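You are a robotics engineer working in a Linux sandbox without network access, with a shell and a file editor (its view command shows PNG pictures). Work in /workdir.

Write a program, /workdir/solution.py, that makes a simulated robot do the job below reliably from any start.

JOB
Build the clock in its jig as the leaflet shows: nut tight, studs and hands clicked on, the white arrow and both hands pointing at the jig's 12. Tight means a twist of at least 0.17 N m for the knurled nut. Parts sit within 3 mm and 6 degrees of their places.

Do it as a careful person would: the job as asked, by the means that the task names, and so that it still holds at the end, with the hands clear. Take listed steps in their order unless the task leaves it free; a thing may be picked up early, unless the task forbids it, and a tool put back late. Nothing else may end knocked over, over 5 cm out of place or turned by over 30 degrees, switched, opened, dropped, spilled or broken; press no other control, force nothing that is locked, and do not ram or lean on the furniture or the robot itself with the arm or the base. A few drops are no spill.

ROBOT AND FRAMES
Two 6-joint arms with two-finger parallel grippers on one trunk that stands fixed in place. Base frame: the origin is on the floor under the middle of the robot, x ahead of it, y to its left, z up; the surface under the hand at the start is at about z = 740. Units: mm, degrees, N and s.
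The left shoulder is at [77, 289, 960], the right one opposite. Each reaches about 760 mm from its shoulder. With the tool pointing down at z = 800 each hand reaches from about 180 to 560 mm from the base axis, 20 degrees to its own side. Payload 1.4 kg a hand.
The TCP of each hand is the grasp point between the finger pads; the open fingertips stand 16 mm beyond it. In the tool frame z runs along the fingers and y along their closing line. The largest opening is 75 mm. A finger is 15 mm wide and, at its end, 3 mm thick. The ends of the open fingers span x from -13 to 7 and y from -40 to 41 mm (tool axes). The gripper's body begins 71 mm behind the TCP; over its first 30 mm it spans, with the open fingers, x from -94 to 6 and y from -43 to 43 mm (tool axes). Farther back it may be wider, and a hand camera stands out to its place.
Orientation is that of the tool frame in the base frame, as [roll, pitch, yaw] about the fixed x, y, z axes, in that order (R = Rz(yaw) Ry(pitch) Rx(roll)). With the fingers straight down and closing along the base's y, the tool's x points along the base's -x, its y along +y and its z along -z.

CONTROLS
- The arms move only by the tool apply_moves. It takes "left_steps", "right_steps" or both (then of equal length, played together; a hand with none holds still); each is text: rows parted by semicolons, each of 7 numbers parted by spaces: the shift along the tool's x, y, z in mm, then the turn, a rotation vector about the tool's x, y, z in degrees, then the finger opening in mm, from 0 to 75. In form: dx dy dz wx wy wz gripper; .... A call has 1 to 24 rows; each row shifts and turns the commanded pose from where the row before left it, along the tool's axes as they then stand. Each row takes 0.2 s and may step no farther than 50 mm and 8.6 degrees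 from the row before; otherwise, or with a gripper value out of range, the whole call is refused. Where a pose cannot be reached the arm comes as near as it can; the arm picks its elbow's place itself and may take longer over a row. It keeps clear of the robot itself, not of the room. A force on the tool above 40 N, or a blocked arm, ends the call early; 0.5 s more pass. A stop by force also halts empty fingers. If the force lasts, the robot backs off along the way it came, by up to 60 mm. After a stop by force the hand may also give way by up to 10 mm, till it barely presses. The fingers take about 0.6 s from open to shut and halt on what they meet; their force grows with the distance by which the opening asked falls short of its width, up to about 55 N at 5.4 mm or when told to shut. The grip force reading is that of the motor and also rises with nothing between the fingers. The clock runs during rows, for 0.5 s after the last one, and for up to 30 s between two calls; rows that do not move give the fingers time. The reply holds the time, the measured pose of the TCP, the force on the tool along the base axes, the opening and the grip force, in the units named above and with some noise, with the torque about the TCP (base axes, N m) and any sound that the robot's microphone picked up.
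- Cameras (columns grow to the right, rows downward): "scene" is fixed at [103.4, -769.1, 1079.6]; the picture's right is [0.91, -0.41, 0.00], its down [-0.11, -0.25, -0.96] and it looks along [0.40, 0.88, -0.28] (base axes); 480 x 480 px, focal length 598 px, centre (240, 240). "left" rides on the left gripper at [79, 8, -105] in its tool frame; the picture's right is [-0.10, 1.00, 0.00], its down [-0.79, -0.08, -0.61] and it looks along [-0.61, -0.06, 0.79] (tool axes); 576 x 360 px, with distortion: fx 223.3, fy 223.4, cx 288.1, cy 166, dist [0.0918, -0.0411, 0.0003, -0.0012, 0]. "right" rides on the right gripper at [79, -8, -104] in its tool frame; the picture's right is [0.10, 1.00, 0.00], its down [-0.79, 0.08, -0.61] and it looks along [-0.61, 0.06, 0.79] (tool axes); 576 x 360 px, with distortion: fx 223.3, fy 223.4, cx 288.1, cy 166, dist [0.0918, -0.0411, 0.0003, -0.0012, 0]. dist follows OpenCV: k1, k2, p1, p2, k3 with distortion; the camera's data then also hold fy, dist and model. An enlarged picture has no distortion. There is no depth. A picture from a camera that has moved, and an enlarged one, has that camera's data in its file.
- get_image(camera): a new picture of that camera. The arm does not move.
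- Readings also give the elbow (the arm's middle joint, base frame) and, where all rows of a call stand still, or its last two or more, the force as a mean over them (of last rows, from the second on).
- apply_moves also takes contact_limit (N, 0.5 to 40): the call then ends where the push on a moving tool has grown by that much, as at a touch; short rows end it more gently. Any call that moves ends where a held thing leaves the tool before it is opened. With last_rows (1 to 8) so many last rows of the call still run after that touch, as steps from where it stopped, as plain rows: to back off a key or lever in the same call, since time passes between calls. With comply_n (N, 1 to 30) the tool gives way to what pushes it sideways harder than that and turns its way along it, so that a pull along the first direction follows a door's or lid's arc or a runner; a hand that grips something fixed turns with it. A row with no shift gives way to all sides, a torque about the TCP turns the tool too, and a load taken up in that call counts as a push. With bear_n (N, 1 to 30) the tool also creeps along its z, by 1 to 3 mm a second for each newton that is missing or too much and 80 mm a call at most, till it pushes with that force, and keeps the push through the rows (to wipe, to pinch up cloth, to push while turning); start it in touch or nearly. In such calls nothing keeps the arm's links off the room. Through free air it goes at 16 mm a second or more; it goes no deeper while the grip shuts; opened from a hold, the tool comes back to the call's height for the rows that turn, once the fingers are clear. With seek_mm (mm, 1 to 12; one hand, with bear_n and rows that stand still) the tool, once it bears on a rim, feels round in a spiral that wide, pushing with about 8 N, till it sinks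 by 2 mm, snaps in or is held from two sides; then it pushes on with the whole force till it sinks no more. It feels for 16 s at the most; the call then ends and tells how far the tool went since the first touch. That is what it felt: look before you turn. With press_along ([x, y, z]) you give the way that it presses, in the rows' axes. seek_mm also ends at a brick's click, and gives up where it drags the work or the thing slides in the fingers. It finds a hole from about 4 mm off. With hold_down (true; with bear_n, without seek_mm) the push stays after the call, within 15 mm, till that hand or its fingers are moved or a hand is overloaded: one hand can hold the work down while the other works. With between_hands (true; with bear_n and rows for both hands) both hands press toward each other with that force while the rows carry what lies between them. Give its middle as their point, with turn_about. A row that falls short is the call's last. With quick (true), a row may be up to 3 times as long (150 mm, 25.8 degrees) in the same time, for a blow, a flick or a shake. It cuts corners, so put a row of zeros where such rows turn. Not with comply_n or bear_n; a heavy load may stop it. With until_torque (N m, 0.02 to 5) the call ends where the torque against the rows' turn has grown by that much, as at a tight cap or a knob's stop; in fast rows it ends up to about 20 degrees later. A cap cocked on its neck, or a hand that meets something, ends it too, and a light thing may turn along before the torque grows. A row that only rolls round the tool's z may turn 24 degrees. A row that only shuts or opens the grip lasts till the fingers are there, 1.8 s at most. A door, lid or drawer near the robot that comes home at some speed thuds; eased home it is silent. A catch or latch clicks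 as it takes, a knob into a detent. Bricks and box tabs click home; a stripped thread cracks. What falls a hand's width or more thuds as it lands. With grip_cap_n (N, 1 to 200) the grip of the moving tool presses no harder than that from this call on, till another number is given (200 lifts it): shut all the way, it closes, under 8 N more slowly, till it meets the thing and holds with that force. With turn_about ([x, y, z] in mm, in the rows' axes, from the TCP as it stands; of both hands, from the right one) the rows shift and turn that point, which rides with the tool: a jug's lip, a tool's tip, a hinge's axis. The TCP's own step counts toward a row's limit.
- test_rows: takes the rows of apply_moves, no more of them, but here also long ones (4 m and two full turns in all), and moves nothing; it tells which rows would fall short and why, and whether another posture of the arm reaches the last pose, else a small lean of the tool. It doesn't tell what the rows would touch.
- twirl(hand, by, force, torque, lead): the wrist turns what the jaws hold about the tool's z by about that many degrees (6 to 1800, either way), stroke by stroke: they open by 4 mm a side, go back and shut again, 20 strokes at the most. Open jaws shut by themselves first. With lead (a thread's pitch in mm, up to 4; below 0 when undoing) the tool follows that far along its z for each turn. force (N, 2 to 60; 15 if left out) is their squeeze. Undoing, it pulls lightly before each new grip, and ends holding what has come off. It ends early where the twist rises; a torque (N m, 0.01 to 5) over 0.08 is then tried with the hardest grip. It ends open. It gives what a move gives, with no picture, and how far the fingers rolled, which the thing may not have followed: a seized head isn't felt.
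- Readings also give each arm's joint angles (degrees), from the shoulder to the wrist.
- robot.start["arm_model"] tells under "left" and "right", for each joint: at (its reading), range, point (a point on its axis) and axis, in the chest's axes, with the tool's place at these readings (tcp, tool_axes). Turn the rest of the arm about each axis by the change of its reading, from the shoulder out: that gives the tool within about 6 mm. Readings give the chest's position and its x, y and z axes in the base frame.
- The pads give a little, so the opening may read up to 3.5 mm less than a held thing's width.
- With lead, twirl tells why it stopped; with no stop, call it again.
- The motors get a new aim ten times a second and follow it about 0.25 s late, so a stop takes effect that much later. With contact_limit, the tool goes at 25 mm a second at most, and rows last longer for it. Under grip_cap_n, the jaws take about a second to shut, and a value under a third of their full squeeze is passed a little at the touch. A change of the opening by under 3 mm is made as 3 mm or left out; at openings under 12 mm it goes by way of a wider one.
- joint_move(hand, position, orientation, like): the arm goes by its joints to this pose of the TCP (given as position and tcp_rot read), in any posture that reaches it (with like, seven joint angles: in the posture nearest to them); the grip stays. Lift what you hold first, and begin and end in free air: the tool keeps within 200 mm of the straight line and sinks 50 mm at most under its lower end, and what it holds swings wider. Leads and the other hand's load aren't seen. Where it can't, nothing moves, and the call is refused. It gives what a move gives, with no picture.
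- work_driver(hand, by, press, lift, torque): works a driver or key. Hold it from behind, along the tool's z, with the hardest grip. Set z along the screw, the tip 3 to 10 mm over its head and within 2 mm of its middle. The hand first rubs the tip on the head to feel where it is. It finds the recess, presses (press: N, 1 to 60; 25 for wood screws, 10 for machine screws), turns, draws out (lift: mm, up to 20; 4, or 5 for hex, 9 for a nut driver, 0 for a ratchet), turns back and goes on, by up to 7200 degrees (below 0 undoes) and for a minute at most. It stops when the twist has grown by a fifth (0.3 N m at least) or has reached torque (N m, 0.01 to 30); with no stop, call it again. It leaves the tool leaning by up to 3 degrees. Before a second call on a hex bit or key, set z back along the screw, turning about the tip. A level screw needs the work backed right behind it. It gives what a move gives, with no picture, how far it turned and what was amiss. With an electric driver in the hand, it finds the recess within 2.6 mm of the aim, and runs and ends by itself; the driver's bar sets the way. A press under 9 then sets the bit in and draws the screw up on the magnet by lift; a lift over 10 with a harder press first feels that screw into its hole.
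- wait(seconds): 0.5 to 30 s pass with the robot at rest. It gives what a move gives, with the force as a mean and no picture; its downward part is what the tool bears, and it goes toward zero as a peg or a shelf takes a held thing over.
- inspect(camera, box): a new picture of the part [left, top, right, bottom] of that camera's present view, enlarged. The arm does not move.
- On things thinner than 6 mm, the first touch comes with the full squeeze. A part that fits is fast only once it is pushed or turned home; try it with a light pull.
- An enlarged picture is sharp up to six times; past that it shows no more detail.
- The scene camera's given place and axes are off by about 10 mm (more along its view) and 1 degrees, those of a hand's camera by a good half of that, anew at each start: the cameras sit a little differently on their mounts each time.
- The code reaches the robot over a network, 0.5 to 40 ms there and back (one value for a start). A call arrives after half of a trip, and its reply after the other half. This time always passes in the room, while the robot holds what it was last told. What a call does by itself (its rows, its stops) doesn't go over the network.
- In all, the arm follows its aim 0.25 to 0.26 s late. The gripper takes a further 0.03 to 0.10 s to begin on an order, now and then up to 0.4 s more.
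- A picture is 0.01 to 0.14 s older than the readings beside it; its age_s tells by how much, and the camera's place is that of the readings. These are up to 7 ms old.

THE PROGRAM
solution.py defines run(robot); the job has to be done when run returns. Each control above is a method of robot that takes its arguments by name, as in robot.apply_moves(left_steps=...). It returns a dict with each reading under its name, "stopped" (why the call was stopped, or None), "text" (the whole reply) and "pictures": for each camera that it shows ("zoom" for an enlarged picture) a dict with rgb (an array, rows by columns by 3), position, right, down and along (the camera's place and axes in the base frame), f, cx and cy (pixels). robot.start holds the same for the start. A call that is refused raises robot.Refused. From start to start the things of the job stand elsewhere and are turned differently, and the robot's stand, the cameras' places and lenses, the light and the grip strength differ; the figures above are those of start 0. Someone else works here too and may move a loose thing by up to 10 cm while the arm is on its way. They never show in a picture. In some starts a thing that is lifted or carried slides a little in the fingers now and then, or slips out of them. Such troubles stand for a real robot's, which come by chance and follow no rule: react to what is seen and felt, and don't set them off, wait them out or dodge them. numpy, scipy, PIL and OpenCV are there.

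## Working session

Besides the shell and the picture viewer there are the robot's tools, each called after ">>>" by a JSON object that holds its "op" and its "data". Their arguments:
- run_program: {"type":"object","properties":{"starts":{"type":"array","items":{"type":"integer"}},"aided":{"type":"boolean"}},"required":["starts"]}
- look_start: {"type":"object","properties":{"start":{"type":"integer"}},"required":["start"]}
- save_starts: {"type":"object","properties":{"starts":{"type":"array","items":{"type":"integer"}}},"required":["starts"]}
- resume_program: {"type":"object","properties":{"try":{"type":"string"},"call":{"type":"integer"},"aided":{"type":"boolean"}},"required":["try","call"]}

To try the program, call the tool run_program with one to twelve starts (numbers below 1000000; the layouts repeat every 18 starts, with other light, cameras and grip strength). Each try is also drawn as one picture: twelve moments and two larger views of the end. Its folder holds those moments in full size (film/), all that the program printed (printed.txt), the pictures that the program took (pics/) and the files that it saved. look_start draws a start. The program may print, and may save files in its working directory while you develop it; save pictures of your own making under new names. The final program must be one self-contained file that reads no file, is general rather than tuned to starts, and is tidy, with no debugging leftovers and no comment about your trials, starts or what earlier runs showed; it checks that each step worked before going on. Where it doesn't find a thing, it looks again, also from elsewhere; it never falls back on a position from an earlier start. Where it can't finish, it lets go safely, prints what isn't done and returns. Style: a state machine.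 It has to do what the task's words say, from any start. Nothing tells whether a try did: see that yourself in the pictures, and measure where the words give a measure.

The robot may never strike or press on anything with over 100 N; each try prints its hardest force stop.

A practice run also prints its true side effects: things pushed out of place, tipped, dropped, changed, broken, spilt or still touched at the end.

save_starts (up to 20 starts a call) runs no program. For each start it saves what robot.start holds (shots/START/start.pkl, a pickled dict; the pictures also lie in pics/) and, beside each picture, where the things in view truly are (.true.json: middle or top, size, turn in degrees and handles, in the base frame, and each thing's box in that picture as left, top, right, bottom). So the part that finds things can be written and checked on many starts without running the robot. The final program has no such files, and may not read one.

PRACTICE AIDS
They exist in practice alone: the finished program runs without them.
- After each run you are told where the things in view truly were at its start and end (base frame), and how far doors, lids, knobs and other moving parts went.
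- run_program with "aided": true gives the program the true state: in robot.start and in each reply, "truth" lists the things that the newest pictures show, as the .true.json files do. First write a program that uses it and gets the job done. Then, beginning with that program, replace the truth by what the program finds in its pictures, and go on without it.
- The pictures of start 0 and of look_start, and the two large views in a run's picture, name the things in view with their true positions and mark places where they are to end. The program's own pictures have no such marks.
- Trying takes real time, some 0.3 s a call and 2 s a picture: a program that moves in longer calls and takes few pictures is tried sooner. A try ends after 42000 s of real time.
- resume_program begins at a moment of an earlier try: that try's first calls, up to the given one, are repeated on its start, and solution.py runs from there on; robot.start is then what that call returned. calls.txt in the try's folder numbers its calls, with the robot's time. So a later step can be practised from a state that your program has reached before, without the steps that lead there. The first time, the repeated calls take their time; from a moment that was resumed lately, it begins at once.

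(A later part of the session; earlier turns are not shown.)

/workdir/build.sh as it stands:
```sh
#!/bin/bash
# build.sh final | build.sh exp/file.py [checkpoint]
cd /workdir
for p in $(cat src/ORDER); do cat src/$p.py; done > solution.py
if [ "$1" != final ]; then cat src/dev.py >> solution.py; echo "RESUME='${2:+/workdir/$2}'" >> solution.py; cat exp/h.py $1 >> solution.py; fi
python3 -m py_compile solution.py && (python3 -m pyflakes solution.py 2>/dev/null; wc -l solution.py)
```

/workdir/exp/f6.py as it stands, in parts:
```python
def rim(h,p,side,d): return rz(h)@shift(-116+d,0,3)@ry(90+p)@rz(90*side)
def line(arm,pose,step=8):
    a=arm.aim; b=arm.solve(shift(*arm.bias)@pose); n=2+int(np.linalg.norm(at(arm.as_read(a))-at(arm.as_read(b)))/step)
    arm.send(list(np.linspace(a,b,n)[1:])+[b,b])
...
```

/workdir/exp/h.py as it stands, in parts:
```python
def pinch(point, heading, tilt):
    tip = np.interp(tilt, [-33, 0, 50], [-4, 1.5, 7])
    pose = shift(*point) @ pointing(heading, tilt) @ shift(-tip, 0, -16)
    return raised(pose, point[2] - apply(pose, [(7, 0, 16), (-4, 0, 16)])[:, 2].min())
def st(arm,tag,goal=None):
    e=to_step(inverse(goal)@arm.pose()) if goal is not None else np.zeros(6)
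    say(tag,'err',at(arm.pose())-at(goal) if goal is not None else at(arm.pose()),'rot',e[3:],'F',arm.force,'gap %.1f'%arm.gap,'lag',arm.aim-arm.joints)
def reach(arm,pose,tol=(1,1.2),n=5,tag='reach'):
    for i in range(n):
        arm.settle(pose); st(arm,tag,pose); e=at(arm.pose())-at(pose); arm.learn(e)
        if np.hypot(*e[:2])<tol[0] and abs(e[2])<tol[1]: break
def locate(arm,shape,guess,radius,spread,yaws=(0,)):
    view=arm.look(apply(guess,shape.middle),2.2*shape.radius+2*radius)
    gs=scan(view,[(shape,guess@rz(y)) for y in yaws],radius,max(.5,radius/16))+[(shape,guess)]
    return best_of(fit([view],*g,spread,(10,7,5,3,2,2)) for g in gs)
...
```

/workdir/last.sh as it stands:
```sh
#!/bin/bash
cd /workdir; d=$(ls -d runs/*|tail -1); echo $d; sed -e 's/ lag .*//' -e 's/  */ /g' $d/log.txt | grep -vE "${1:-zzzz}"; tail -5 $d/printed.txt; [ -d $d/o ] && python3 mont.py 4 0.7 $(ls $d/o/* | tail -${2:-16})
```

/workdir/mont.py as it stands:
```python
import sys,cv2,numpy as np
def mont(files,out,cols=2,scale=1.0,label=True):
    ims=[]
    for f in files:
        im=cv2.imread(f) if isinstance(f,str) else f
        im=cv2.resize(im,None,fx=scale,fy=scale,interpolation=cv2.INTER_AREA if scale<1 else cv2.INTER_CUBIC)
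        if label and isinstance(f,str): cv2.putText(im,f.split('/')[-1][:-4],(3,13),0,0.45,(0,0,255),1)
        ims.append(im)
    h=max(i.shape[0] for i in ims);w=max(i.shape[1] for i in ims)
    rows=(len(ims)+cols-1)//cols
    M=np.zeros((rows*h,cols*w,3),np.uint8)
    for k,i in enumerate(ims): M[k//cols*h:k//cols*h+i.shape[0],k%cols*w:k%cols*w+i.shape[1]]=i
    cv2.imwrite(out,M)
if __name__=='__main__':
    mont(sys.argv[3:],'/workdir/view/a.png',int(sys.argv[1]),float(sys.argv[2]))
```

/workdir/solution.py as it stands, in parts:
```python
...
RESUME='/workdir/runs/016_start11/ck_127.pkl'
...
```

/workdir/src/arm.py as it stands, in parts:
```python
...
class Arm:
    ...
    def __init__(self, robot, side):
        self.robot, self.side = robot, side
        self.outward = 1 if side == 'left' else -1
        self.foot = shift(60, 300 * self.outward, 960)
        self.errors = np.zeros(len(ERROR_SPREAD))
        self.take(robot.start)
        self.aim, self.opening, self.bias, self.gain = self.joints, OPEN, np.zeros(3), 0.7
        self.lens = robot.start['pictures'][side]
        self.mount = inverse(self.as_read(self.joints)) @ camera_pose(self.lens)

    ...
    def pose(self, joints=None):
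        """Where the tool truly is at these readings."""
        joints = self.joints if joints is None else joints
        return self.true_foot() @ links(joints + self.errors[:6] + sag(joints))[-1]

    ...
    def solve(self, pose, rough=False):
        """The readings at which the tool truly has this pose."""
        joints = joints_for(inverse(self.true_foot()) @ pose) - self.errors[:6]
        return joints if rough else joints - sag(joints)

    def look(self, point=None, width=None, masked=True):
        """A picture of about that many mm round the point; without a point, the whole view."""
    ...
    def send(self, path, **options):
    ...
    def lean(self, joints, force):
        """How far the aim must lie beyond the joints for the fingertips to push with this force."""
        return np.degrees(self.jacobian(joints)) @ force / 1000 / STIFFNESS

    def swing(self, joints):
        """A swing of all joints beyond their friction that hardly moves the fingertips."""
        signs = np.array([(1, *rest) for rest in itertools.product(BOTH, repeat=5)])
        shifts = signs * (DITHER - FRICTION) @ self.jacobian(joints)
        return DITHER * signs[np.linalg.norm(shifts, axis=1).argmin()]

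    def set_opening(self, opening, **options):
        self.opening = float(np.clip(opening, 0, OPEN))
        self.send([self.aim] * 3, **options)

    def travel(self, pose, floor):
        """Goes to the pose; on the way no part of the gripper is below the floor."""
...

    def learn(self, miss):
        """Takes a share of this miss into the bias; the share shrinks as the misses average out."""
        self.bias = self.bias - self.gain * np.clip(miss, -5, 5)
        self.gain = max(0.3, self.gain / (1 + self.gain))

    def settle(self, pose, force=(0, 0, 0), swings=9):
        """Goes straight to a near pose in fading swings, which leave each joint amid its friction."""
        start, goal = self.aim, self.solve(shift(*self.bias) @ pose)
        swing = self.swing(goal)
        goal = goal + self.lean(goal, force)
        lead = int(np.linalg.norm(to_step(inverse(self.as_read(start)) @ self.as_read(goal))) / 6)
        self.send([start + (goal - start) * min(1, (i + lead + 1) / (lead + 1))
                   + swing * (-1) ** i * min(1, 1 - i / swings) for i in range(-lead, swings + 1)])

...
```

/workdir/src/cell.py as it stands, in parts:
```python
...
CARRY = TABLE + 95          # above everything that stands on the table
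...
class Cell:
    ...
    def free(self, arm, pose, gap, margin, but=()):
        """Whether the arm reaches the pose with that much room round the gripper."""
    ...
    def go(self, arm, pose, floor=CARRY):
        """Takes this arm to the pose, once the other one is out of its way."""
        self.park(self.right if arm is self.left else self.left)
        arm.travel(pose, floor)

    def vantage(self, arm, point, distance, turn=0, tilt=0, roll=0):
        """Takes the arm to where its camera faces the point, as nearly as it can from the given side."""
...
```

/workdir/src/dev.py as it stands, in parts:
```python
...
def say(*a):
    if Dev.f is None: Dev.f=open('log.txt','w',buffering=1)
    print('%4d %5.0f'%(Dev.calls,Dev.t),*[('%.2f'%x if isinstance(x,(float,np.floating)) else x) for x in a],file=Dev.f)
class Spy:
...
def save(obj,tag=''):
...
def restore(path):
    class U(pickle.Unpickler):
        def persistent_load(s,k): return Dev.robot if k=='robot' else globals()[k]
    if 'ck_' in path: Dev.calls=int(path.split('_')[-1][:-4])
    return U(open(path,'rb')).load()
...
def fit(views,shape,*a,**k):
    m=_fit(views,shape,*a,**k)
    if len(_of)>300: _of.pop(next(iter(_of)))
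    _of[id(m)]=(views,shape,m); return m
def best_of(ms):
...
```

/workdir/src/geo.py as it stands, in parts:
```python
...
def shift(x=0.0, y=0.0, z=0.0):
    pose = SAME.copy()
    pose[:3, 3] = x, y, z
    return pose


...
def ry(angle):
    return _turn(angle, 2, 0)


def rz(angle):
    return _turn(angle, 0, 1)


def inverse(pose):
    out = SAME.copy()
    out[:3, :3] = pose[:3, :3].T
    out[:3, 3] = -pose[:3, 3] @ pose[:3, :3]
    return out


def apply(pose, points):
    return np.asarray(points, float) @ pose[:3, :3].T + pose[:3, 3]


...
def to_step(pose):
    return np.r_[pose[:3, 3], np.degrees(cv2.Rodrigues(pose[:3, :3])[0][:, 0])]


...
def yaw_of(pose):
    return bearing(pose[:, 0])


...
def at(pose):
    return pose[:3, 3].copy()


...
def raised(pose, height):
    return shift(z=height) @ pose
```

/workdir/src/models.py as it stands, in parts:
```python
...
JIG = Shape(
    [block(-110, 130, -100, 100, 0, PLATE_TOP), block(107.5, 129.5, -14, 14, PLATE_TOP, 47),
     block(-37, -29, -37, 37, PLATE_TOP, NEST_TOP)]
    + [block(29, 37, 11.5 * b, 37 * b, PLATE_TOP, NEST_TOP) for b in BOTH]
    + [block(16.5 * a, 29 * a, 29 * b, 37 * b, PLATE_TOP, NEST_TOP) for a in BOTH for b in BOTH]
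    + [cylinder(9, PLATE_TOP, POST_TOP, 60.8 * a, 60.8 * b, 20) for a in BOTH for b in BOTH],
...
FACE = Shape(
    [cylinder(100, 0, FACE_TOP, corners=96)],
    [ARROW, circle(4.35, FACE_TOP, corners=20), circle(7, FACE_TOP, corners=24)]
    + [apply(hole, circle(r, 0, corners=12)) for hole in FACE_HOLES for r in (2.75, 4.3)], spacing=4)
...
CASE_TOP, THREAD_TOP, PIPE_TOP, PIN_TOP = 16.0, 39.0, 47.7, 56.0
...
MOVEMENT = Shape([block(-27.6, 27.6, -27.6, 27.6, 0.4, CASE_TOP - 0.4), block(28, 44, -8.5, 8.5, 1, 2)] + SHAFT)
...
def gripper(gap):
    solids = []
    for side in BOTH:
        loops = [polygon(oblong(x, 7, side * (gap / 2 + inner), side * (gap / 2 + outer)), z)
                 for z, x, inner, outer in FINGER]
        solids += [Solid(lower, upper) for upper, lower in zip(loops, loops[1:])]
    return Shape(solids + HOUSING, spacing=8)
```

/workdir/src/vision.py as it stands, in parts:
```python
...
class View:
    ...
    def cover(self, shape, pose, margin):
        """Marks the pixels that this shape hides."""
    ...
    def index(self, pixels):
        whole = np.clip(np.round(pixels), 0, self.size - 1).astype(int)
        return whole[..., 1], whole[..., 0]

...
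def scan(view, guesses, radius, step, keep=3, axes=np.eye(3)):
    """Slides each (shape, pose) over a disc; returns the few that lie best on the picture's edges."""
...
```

```bash
cd /workdir; ./last.sh
```

```text
runs/023_start11
 133 277 see see FACE 0.91/0.98 [353.4 508.9 779.9] yaw -1.9 lean 0.2
 136 287 reach err [-0.24 -0.88 0.8 ] rot [ 0.08 -0.13 0.2 ] F [ 0.6 -0.2 -0.6] gap 27.6
 137 289 in err [-2.5 -1.16 -3.95] rot [-0.38 0.04 -0.84] F [-1.27 1.15 -0.88] gap 27.6
 137 289 == checkpoint in real 13 cpu 1
 138 290 shut err [ 2.91 1.7 12.95] rot [ 5.5 -1.46 -0.13] F [-0.64 0.44 0.8 ] gap 5.9
 138 290 56.50
 139 290 see see FACE 0.64/0.85 [357.8 518. 781.6] yaw -1.0 lean 6.6
 139 290 shut gap 5.90 None slip [2.08 0.67 0.68] [-5.37 1.72 85. ] [-0.64 0.44 0.8 ]
 141 293 see see FACE 0.91/0.82 [351.1 513.5 802.9] yaw -1.2 lean 15.0
 141 293 lift gap 5.90 None slip [ 0.25 -0.12 -0.04] [-2.94 2.59 84.9 ] [-0.48 1.46 -2.99]
 143 296 see see FACE 0.91/0.82 [351.1 513.1 802.9] yaw -1.2 lean 15.0
 143 296 wait gap 5.90 None slip [ 0.27 -0.09 -0.07] [-2.8 2.48 84.95] [-0.26 1.26 -2.66]
 145 300 see see FACE 0.91/0.83 [351.3 513.1 802.6] yaw -1.2 lean 15.1
 145 300 wait gap 5.90 None slip [ 0.22 -0.07 -0.08] [-2.91 2.76 85.28] [-0.32 1.23 -2.64]
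 147 303 see see FACE 0.91/0.83 [351.3 512.9 802.7] yaw -1.2 lean 15.1
 147 303 wait gap 5.90 None slip [ 0.16 -0.07 -0.09] [-2.83 2.66 85.29] [-0.43 1. -2.53]
 150 306 see see FACE 0.90/0.82 [350.8 511. 811. ] yaw -1.5 lean 15.2
 150 306 updown gap 5.90 None slip [ 0.13 0.06 -0.14] [-2.33 3. 86.28] [ 0.25 -0.91 -0.35]
 153 309 see see FACE 0.91/0.82 [351.1 512.7 809.4] yaw -1.3 lean 15.3
 153 309 updown gap 5.90 None slip [ 0.09 -0.1 -0.21] [-3.24 3.25 85.67] [-0.01 -0.59 -0.35]
 155 312 see see FACE 0.91/0.82 [349.7 509.3 802.2] yaw -1.5 lean 16.2
 155 312 dither gap 5.90 None slip [ 0.11 -0.2 -0.08] [-2.98 2.96 86.49] [ 0. 0.1 -0.8]
 157 314 see see FACE 0.91/0.82 [349.9 510.2 801.9] yaw -1.6 lean 16.2
 157 314 dither gap 5.90 None slip [ 0.1 -0.2 -0.17] [-3.2 3.32 86.4 ] [ 0.1 0.3 -1.7]
 159 317 see see FACE 0.91/0.82 [349.9 509.9 801.6] yaw -1.7 lean 16.3
 159 317 dither gap 5.90 None slip [ 0.06 -0.12 -0.2 ] [-2.97 3.53 86.37] [-0.5 -0.3 -2.1]
 161 319 see see FACE 0.92/0.82 [350.1 511.4 802. ] yaw -1.4 lean 16.3
 161 319 dither gap 5.90 None slip [ 0.08 -0.29 -0.2 ] [-3.18 3.43 85.92] [-1.2 0.8 -1.7]
```

```bash
cd /workdir
python3 - <<'E'
s=open('/workdir/exp/f6.py').read()
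i=s.index('def run'); open('/workdir/exp/h.py','a').write(s[:i])
E
cat > exp/f5.py <<'E'
def run(robot):
    r=Spy(robot); cell=restore(RESUME); L,R=cell.arms; jig=cell.places['jig']; face=cell.places['face']
    cell.go=lambda arm,pose,floor=CARRY: arm.travel(pose,floor)
    cell.vantage(R,at(raised(cell.mv,40)),400,30,20); del cell.go
    v=R.look(at(raised(cell.mv,20)),240); v.cover(MOVEMENT,cell.mv,3); jr=best_of([fit([v],JIG,jig,[3,3,3,.5,.5,.5])]).pose
    mv=locate(R,MOVEMENT,jr@inverse(jig)@raised(cell.mv,1),2,(1,1,.3,.1,.1,1)).pose
    def watch(tag,held):
        g=L.pose()@held; v=R.look(at(g),170); v.cover(gripper(6),L.pose(),4)
        m=best_of(fit([v],*x,[5,5,5,3,3,3],(12,10,8,6,4,3,2,2)) for x in scan(v,[(FACE,g)],12,2)+[(FACE,g)])
        new=inverse(L.pose())@m.pose; say(tag,'face rel shaft',at(m.pose)-at(mv),'slip',to_step(inverse(held)@new)); return new
    d=32; g=shift(*at(face))@rim(-14,14,-1,d)
    hq=[(p,h) for p in (4,5,6,7,8,9) for h in range(-100,-40,2) if cell.free(L,shift(*at(mv))@shift(z=38)@rz(h)@ry(p)@rim(0,0,-1,d),12,0,['face'])]; say(hq)
    L.set_opening(0,grip_cap_n=200); st(L,'shut',g)
    held=inverse(shift(*at(face))@rim(-14,0,-1,d))@face
    line(L,raised(g,140)); st(L,'lifted',raised(g,140))
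    top=shift(*at(mv))@shift(z=PIN_TOP)@rz(hq[0][1])@ry(hq[0][0])@rim(0,0,-1,d)
    line(L,raised(top,70),15); L.travel(raised(top,70),CARRY); reach(L,raised(top,25),n=2); held=watch('hover',held)
    save((cell,held,mv,top),'hover')
    def at_h(z): return shift(*(at(mv)+[0,0,z]-at(top@held)))@top
    reach(L,at_h(PIN_TOP+8),n=2); held=watch('low',held)
    L.settle(at_h(THREAD_TOP)); st(L,'thread',at_h(THREAD_TOP)); held=watch('thread',held)
    L.settle(at_h(THREAD_TOP-6),(0,0,-1)); st(L,'down',at_h(THREAD_TOP)); held=watch('down',held)
    save((cell,held,mv,top),'down')
    L.settle(L.pose(),swings=2); L.set_opening(14); held=watch('open',held); f=L.pose()@held
    line(L,L.pose()@shift(z=-45),4); st(L,'out'); line(L,raised(L.pose(),90))
    watch('left',inverse(L.pose())@shift(*at(mv))@shift(z=20)@rz(yaw_of(f))); save((cell,mv,f),'face')
E
./build.sh exp/f5.py runs/023_start11/ck_137.pkl
```

```text
1010 solution.py
```

>>> {"op": "resume_program", "data": {"try": "023_start11", "call": 137}}

```text
start 11: the program ran to its end; ended at 334 s after 26 calls; force stops 0; side effects: none; picture: runs/024_start11/film.png
truly, at the start (base frame, mm): clock jig middle [418.0, 140.0, 764.0], turned -90.0 degrees; clock movement middle [440.0, -55.0, 777.0], turned -9.0 degrees; rubber gasket middle [313.0, -276.0, 759.0], turned -89.0 degrees; poured clock face middle [369.0, 503.0, 782.0], turned -93.0 degrees; brass washer middle [248.0, -278.0, 758.0], turned -89.0 degrees; knurled nut middle [415.0, -147.0, 754.0], turned -13.0 degrees; quarter stud middle [200.0, -62.0, 757.0], turned -65.0 degrees; hour stud middle [272.0, -133.0, 759.0], turned -89.0 degrees; hour stud middle [317.0, -176.0, 759.0], turned -89.0 degrees; quarter stud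 middle [193.0, -254.0, 748.0], turned 29.0 degrees; hour stud middle [290.0, -27.0, 746.0], turned 146.0 degrees; hour stud middle [192.0, 46.0, 746.0], turned 169.0 degrees; quarter stud middle [273.0, -177.0, 759.0], turned -89.0 degrees; hour stud middle [318.0, -220.0, 759.0], turned -89.0 degrees; hour stud middle [274.0, 19.0, 746.0], turned -139.0 degrees; quarter stud middle [316.0, -132.0, 759.0], turned -89.0 degrees
truly, at the end (base frame, mm): clock jig middle [418.0, 140.0, 764.0], turned -90.0 degrees; clock movement middle [416.0, 141.0, 790.0], turned -90.0 degrees; rubber gasket middle [408.0, 140.0, 780.0], turned -5.0 degrees; poured clock face middle [408.0, 141.0, 785.0], turned -153.0 degrees; brass washer middle [248.0, -278.0, 758.0], turned -89.0 degrees; knurled nut middle [415.0, -147.0, 754.0], turned -13.0 degrees; quarter stud middle [200.0, -62.0, 757.0], turned -65.0 degrees; hour stud middle [272.0, -133.0, 759.0], turned -89.0 degrees; hour stud middle [317.0, -176.0, 759.0], turned -89.0 degrees; hour stud middle [290.0, -27.0, 746.0], turned 146.0 degrees; hour stud middle [192.0, 46.0, 746.0], turned 169.0 degrees; quarter stud middle [273.0, -177.0, 759.0], turned -89.0 degrees; hour stud middle [318.0, -220.0, 759.0], turned -89.0 degrees; hour stud middle [274.0, 19.0, 746.0], turned -139.0 degrees; quarter stud middle [316.0, -132.0, 759.0], turned -89.0 degrees; hour stud middle [266.0, -30.0, 746.0], turned -39.0 degrees
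```

```bash
cd /workdir; ./last.sh
```

```text
runs/024_start11
 140 292 see run JIG 0.77/0.74 [398.6 148.5 738. ] yaw 0.5 lean 0.1
 141 292 see locate MOVEMENT 0.60/1.00 [398.9 146.3 759.3] yaw 0.5 lean 0.1
 141 292 [(8, -72), (8, -70), (9, -72), (9, -70), (9, -68), (9, -58), (9, -56)]
 142 294 shut err [ 2.87 0.87 13.57] rot [ 5.54 -1.06 -0.66] F [-0.76 -0.24 1.08] gap 5.9
 143 298 lifted err [ -1.16 -0.63 -10.5 ] rot [-1.03 0.34 0.07] F [-0.03 0.52 -2.43] gap 5.9
 148 310 reach err [-0.61 0.71 -8.42] rot [-1.89 -0.27 -0.22] F [ 0.6 0. -2.3] gap 5.9
 149 312 reach err [-2.67 -0.12 -5.66] rot [-2.08 0.19 -0.43] F [-0.3 -0.6 -1.5] gap 5.9
 150 312 see watch FACE 0.92/0.78 [403.9 144. 833.4] yaw -60.6 lean 10.0
 150 312 hover face rel shaft [ 4.92 -2.37 74.02] slip [ 6. 5.69 2.58 -0.07 -0.1 -0.71]
 150 312 == checkpoint hover real 40 cpu 1
 151 316 reach err [-1.91 0.25 -3.48] rot [-2.09 0.37 -0.4 ] F [-1.9 -1.8 0.1] gap 5.9
 152 318 reach err [ 1.47 -0.23 -2.14] rot [-2.03 0.16 0. ] F [ 1.5 1.7 -2.1] gap 5.9
 153 318 see watch FACE 0.91/0.80 [400.1 147.5 817.6] yaw -60.4 lean 10.1
 153 318 low face rel shaft [ 1.15 1.11 58.29] slip [-0.71 0.51 -0.61 -0.16 0.21 0.18]
 154 321 thread err [-0.59 -0.69 0.05] rot [-1.63 0.28 -0.03] F [-0.4 0.4 -1.1] gap 5.9
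 155 321 see watch FACE 0.90/0.78 [397. 145.5 796.4] yaw -60.7 lean 9.5
 155 321 thread face rel shaft [-1.93 -0.83 37.09] slip [-0.16 -0.87 0.51 0.07 -0.2 -0.19]
 156 324 down err [ 2.02 -0.1 -3.99] rot [-0.73 0.12 1.14] F [-0.2 -0.2 0.3] gap 5.9
 157 324 see watch FACE 0.89/0.79 [398.7 145.6 793.8] yaw -61.2 lean 8.4
 157 324 down face rel shaft [-0.23 -0.72 34.44] slip [-0.45 -2.12 0.45 -0.01 -0.31 -0.58]
 157 324 == checkpoint down real 59 cpu 1
 160 327 see watch FACE 0.90/0.79 [399. 145.6 793. ] yaw -61.6 lean 8.7
 160 327 open face rel shaft [ 0.09 -0.72 33.63] slip [ 0.44 0.34 -2.99 1.17 -0.8 -0.13]
 161 330 out err [358.08 267.27 827.26] rot [0. 0. 0.] F [-0.43 -2.14 1.09] gap 13.6
 163 334 see watch FACE 0.89/0.91 [397.3 146.5 782.5] yaw -62.0 lean 0.1
 163 334 left face rel shaft [-1.64 0.19 23.18] slip [-0.95 -1.35 3.18 -0.08 0.1 -0.42]
 163 334 == checkpoint face real 70 cpu 1
```

```bash
cd /workdir
python3 - <<'E'
s=open('/workdir/src/arm.py').read()
s=s.replace("self.solve(shift(*self.bias) @ pose)","self.solve(pose) + self.bias").replace("np.zeros(3), 0.7","np.zeros(6), 0.7")
s=s.replace('''    def learn(self, miss):''','''    def learn(self, pose):''').replace("self.bias - self.gain * np.clip(miss, -5, 5)","self.bias + self.gain * np.clip(self.solve(pose) - self.joints, -2.5, 2.5)")
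open('/workdir/src/arm.py','w').write(s)
s=open('/workdir/exp/h.py').read().replace("arm.learn(e)","arm.learn(pose)").replace("arm.solve(shift(*arm.bias)@pose)","arm.solve(pose)+arm.bias")
open('/workdir/exp/h.py','w').write(s)
E
cat > exp/f7.py <<'E'
def see_face(arm,g,yaws=(0,)):
    v=arm.look(at(g),260)
    return best_of(fit([v],*x,[3,3,3,1,1,3],(10,8,6,4,3,2,2)) for x in scan(v,[(FACE,g@rz(y)) for y in yaws],6,2)+[(FACE,g)]).pose
def run(robot):
    r=Spy(robot); cell,mv,f=restore(RESUME); L,R=cell.arms; jig=cell.places['jig']; L.bias=R.bias=np.zeros(6)
    f=shift(*at(jig))@shift(z=42)@rz(-62)
    L.opening=0; L.send([L.aim]*3,grip_cap_n=10)
    for mode,turn in ((15,25),(0,25),(15,None),(15,None)):
        turn=turn or yaw_of(jig)-yaw_of(f)
        P=lambda a,z=0: pinch(apply(f@rz(210+mode+a),[84,0,6+z]),-30,20)
        cell.go(L,raised(P(0),25),800); reach(L,raised(P(0),12),n=1); f=see_face(L,f)
        L.settle(P(0),(0,0,-4)); st(L,'press',P(0))
        qs=[L.solve(P(a)) for a in np.linspace(0,turn,12)]
        L.send([q+L.bias+L.lean(q,[0,0,-4])+.6*L.swing(qs[0])*(-1)**i for i,q in enumerate(qs)]); L.settle(P(turn),(0,0,-4),4); st(L,'dragged',P(turn))
        see_face(L,f,range(0,26,5))
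        line(L,raised(L.pose(),25)); f=see_face(L,f,range(0,26,5))
    save((cell,f),'spun')
E
./build.sh exp/f7.py runs/024_start11/ck_163.pkl
```

```text
1001 solution.py
```

>>> {"op": "resume_program", "data": {"try": "024_start11", "call": 163}}

```text
start 11: the program ran to its end; ended at 405 s after 44 calls; force stops 0; side effects: none; picture: runs/025_start11/film.png
truly, at the start (base frame, mm): clock jig middle [418.0, 140.0, 764.0], turned -90.0 degrees; clock movement middle [440.0, -55.0, 777.0], turned -9.0 degrees; rubber gasket middle [313.0, -276.0, 759.0], turned -89.0 degrees; poured clock face middle [369.0, 503.0, 782.0], turned -93.0 degrees; brass washer middle [248.0, -278.0, 758.0], turned -89.0 degrees; knurled nut middle [415.0, -147.0, 754.0], turned -13.0 degrees; quarter stud middle [200.0, -62.0, 757.0], turned -65.0 degrees; hour stud middle [272.0, -133.0, 759.0], turned -89.0 degrees; hour stud middle [317.0, -176.0, 759.0], turned -89.0 degrees; quarter stud middle [193.0, -254.0, 748.0], turned 29.0 degrees; hour stud middle [290.0, -27.0, 746.0], turned 146.0 degrees; hour stud middle [192.0, 46.0, 746.0], turned 169.0 degrees; quarter stud middle [273.0, -177.0, 759.0], turned -89.0 degrees; hour stud middle [318.0, -220.0, 759.0], turned -89.0 degrees; hour stud middle [274.0, 19.0, 746.0], turned -139.0 degrees; quarter stud middle [316.0, -132.0, 759.0], turned -89.0 degrees
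truly, at the end (base frame, mm): clock jig middle [418.0, 140.0, 764.0], turned -90.0 degrees; clock movement middle [417.0, 139.0, 790.0], turned -90.0 degrees; poured clock face middle [409.0, 139.0, 785.0], turned -122.0 degrees; brass washer middle [248.0, -278.0, 758.0], turned -89.0 degrees; knurled nut middle [415.0, -147.0, 754.0], turned -13.0 degrees; hour stud middle [272.0, -133.0, 759.0], turned -89.0 degrees; hour stud middle [317.0, -176.0, 759.0], turned -89.0 degrees; hour stud middle [290.0, -27.0, 746.0], turned 146.0 degrees; quarter stud middle [273.0, -177.0, 759.0], turned -89.0 degrees; hour stud middle [318.0, -220.0, 759.0], turned -89.0 degrees; hour stud middle [274.0, 19.0, 746.0], turned -139.0 degrees; quarter stud middle [316.0, -132.0, 759.0], turned -89.0 degrees; hour stud middle [266.0, -30.0, 746.0], turned -39.0 degrees; hour stud middle [274.0, -221.0, 759.0], turned -89.0 degrees; hour hand middle [399.0, -229.0, 761.0], turned -89.0 degrees; minute hand middle [411.0, -282.0, 761.0], turned -89.0 degrees
```

```bash
cd /workdir; ./last.sh
```

```text
runs/025_start11
 170 352 reach err [-1.8 -0.18 -0.99] rot [-0.03 0.03 -0.14] F [ 0.8 -0.4 -0.4] gap 0.0
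 171 352 see see_face FACE 0.86/0.67 [396.6 149.1 782.6] yaw -60.6 lean 0.2
 172 355 press err [-3.48 1.48 -0.26] rot [ 0.27 1.12 -0.08] F [-0.9 0.7 4.9] gap 0.0
 174 360 dragged err [-5.28 10.53 -2.14] rot [-1.57 2.56 0.19] F [-1. 1.1 4.5] gap 0.0
 175 360 see see_face FACE 0.38/0.66 [395.7 144.8 783.4] yaw -56.6 lean 0.2
 177 361 see see_face FACE 0.83/0.76 [396.6 146.6 783.1] yaw -57.1 lean 0.2
 180 366 reach err [-0.43 -0.56 -0.98] rot [ 0.2 -0.01 -0.05] F [-1.5 0. -1.1] gap 0.0
 181 366 see see_face FACE 0.86/0.66 [396.1 146.9 782.4] yaw -57.1 lean 0.2
 182 370 press err [-3.26 2.55 0.35] rot [0.2 0.79 0.02] F [-1.7 -0.2 6. ] gap 0.0
 184 374 dragged err [-1.83 8.35 -0.57] rot [-1.65 1.39 0.15] F [1.3 0.7 4.3] gap 0.0
 185 374 see see_face FACE 0.85/0.65 [395. 144.9 781.9] yaw -54.2 lean 0.3
 187 376 see see_face FACE 0.83/0.76 [395. 146.8 783.1] yaw -53.8 lean 0.2
 190 381 reach err [-1.1 0.42 -0.49] rot [ 0.02 0.29 -0.26] F [-0.9 -0.5 -0.6] gap 0.0
 191 381 see see_face FACE 0.83/0.76 [395.4 147.4 782.4] yaw -53.7 lean 0.2
 192 384 press err [-4.62 1.95 -1.64] rot [0.01 0.72 0.38] F [-1.7 0.6 4.2] gap 0.0
 194 388 dragged err [-21.61 20.32 -4.57] rot [-1.43 6.18 0.63] F [-1.4 2.2 7.9] gap 0.0
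 195 388 see see_face FACE 0.32/0.73 [396.8 145.7 782.4] yaw -42.9 lean 0.6
 197 390 see see_face FACE 0.74/0.74 [397.6 146.6 782.9] yaw -36.5 lean 0.3
 200 395 reach err [-0.43 0.85 -1.28] rot [-0.04 0.09 -0.05] F [ 0.3 0.9 -1.3] gap 0.0
 201 395 see see_face FACE 0.82/0.79 [398. 147.6 782.2] yaw -36.0 lean 0.1
 202 399 press err [-4.39 2.08 -0.37] rot [0.07 0.98 0.11] F [-0.4 0.4 4.7] gap 0.0
 204 403 dragged err [-23.68 24.9 -4.19] rot [-2.42 7.13 0.78] F [-3.7 2.7 8.4] gap 0.0
 205 403 see see_face FACE 0.35/0.69 [396.9 145.7 781.6] yaw -31.8 lean 0.5
 207 405 see see_face FACE 0.80/0.71 [397.8 146.6 782.9] yaw -31.6 lean 0.2
 207 405 == checkpoint spun real 103 cpu 2
```

```bash
cd /workdir && ls && wc -l src/*.py exp/*.py && cat build.sh last.sh
```

```text
__pycache__
build.sh
exp
last.sh
mont.py
pics
runs
shots
solution.py
src
start0
view
   212 src/arm.py
    54 src/calib.py
   147 src/cell.py
    64 src/dev.py
   105 src/geo.py
    54 src/kin.py
    86 src/models.py
    96 src/solid.py
   158 src/vision.py
    58 exp/a1.py
    32 exp/a2.py
    47 exp/a3.py
    27 exp/a4.py
    75 exp/a5.py
    28 exp/a6.py
     9 exp/a7.py
    37 exp/b1.py
    33 exp/b2.py
    35 exp/b3.py
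    16 exp/b4.py
     8 exp/c1.py
    21 exp/c2.py
    18 exp/e1.py
    47 exp/e2.py
    18 exp/e3.py
    17 exp/e4.py
    34 exp/e5.py
    37 exp/e6.py
     3 exp/e7.py
    18 exp/f1.py
    21 exp/f2.py
    20 exp/f3.py
    12 exp/f4.py
    26 exp/f5.py
    22 exp/f6.py
    17 exp/f7.py
    61 exp/h.py
    37 exp/lib.py
  1810 total
#!/bin/bash
# build.sh final | build.sh exp/file.py [checkpoint]
cd /workdir
for p in $(cat src/ORDER); do cat src/$p.py; done > solution.py
if [ "$1" != final ]; then cat src/dev.py >> solution.py; echo "RESUME='${2:+/workdir/$2}'" >> solution.py; cat exp/h.py $1 >> solution.py; fi
python3 -m py_compile solution.py && (python3 -m pyflakes solution.py 2>/dev/null; wc -l solution.py)
#!/bin/bash
cd /workdir; d=$(ls -d runs/*|tail -1); echo $d; sed -e 's/ lag .*//' -e 's/  */ /g' $d/log.txt | grep -vE "${1:-zzzz}"; tail -5 $d/printed.txt; [ -d $d/o ] && python3 mont.py 4 0.7 $(ls $d/o/* | tail -${2:-16})
```

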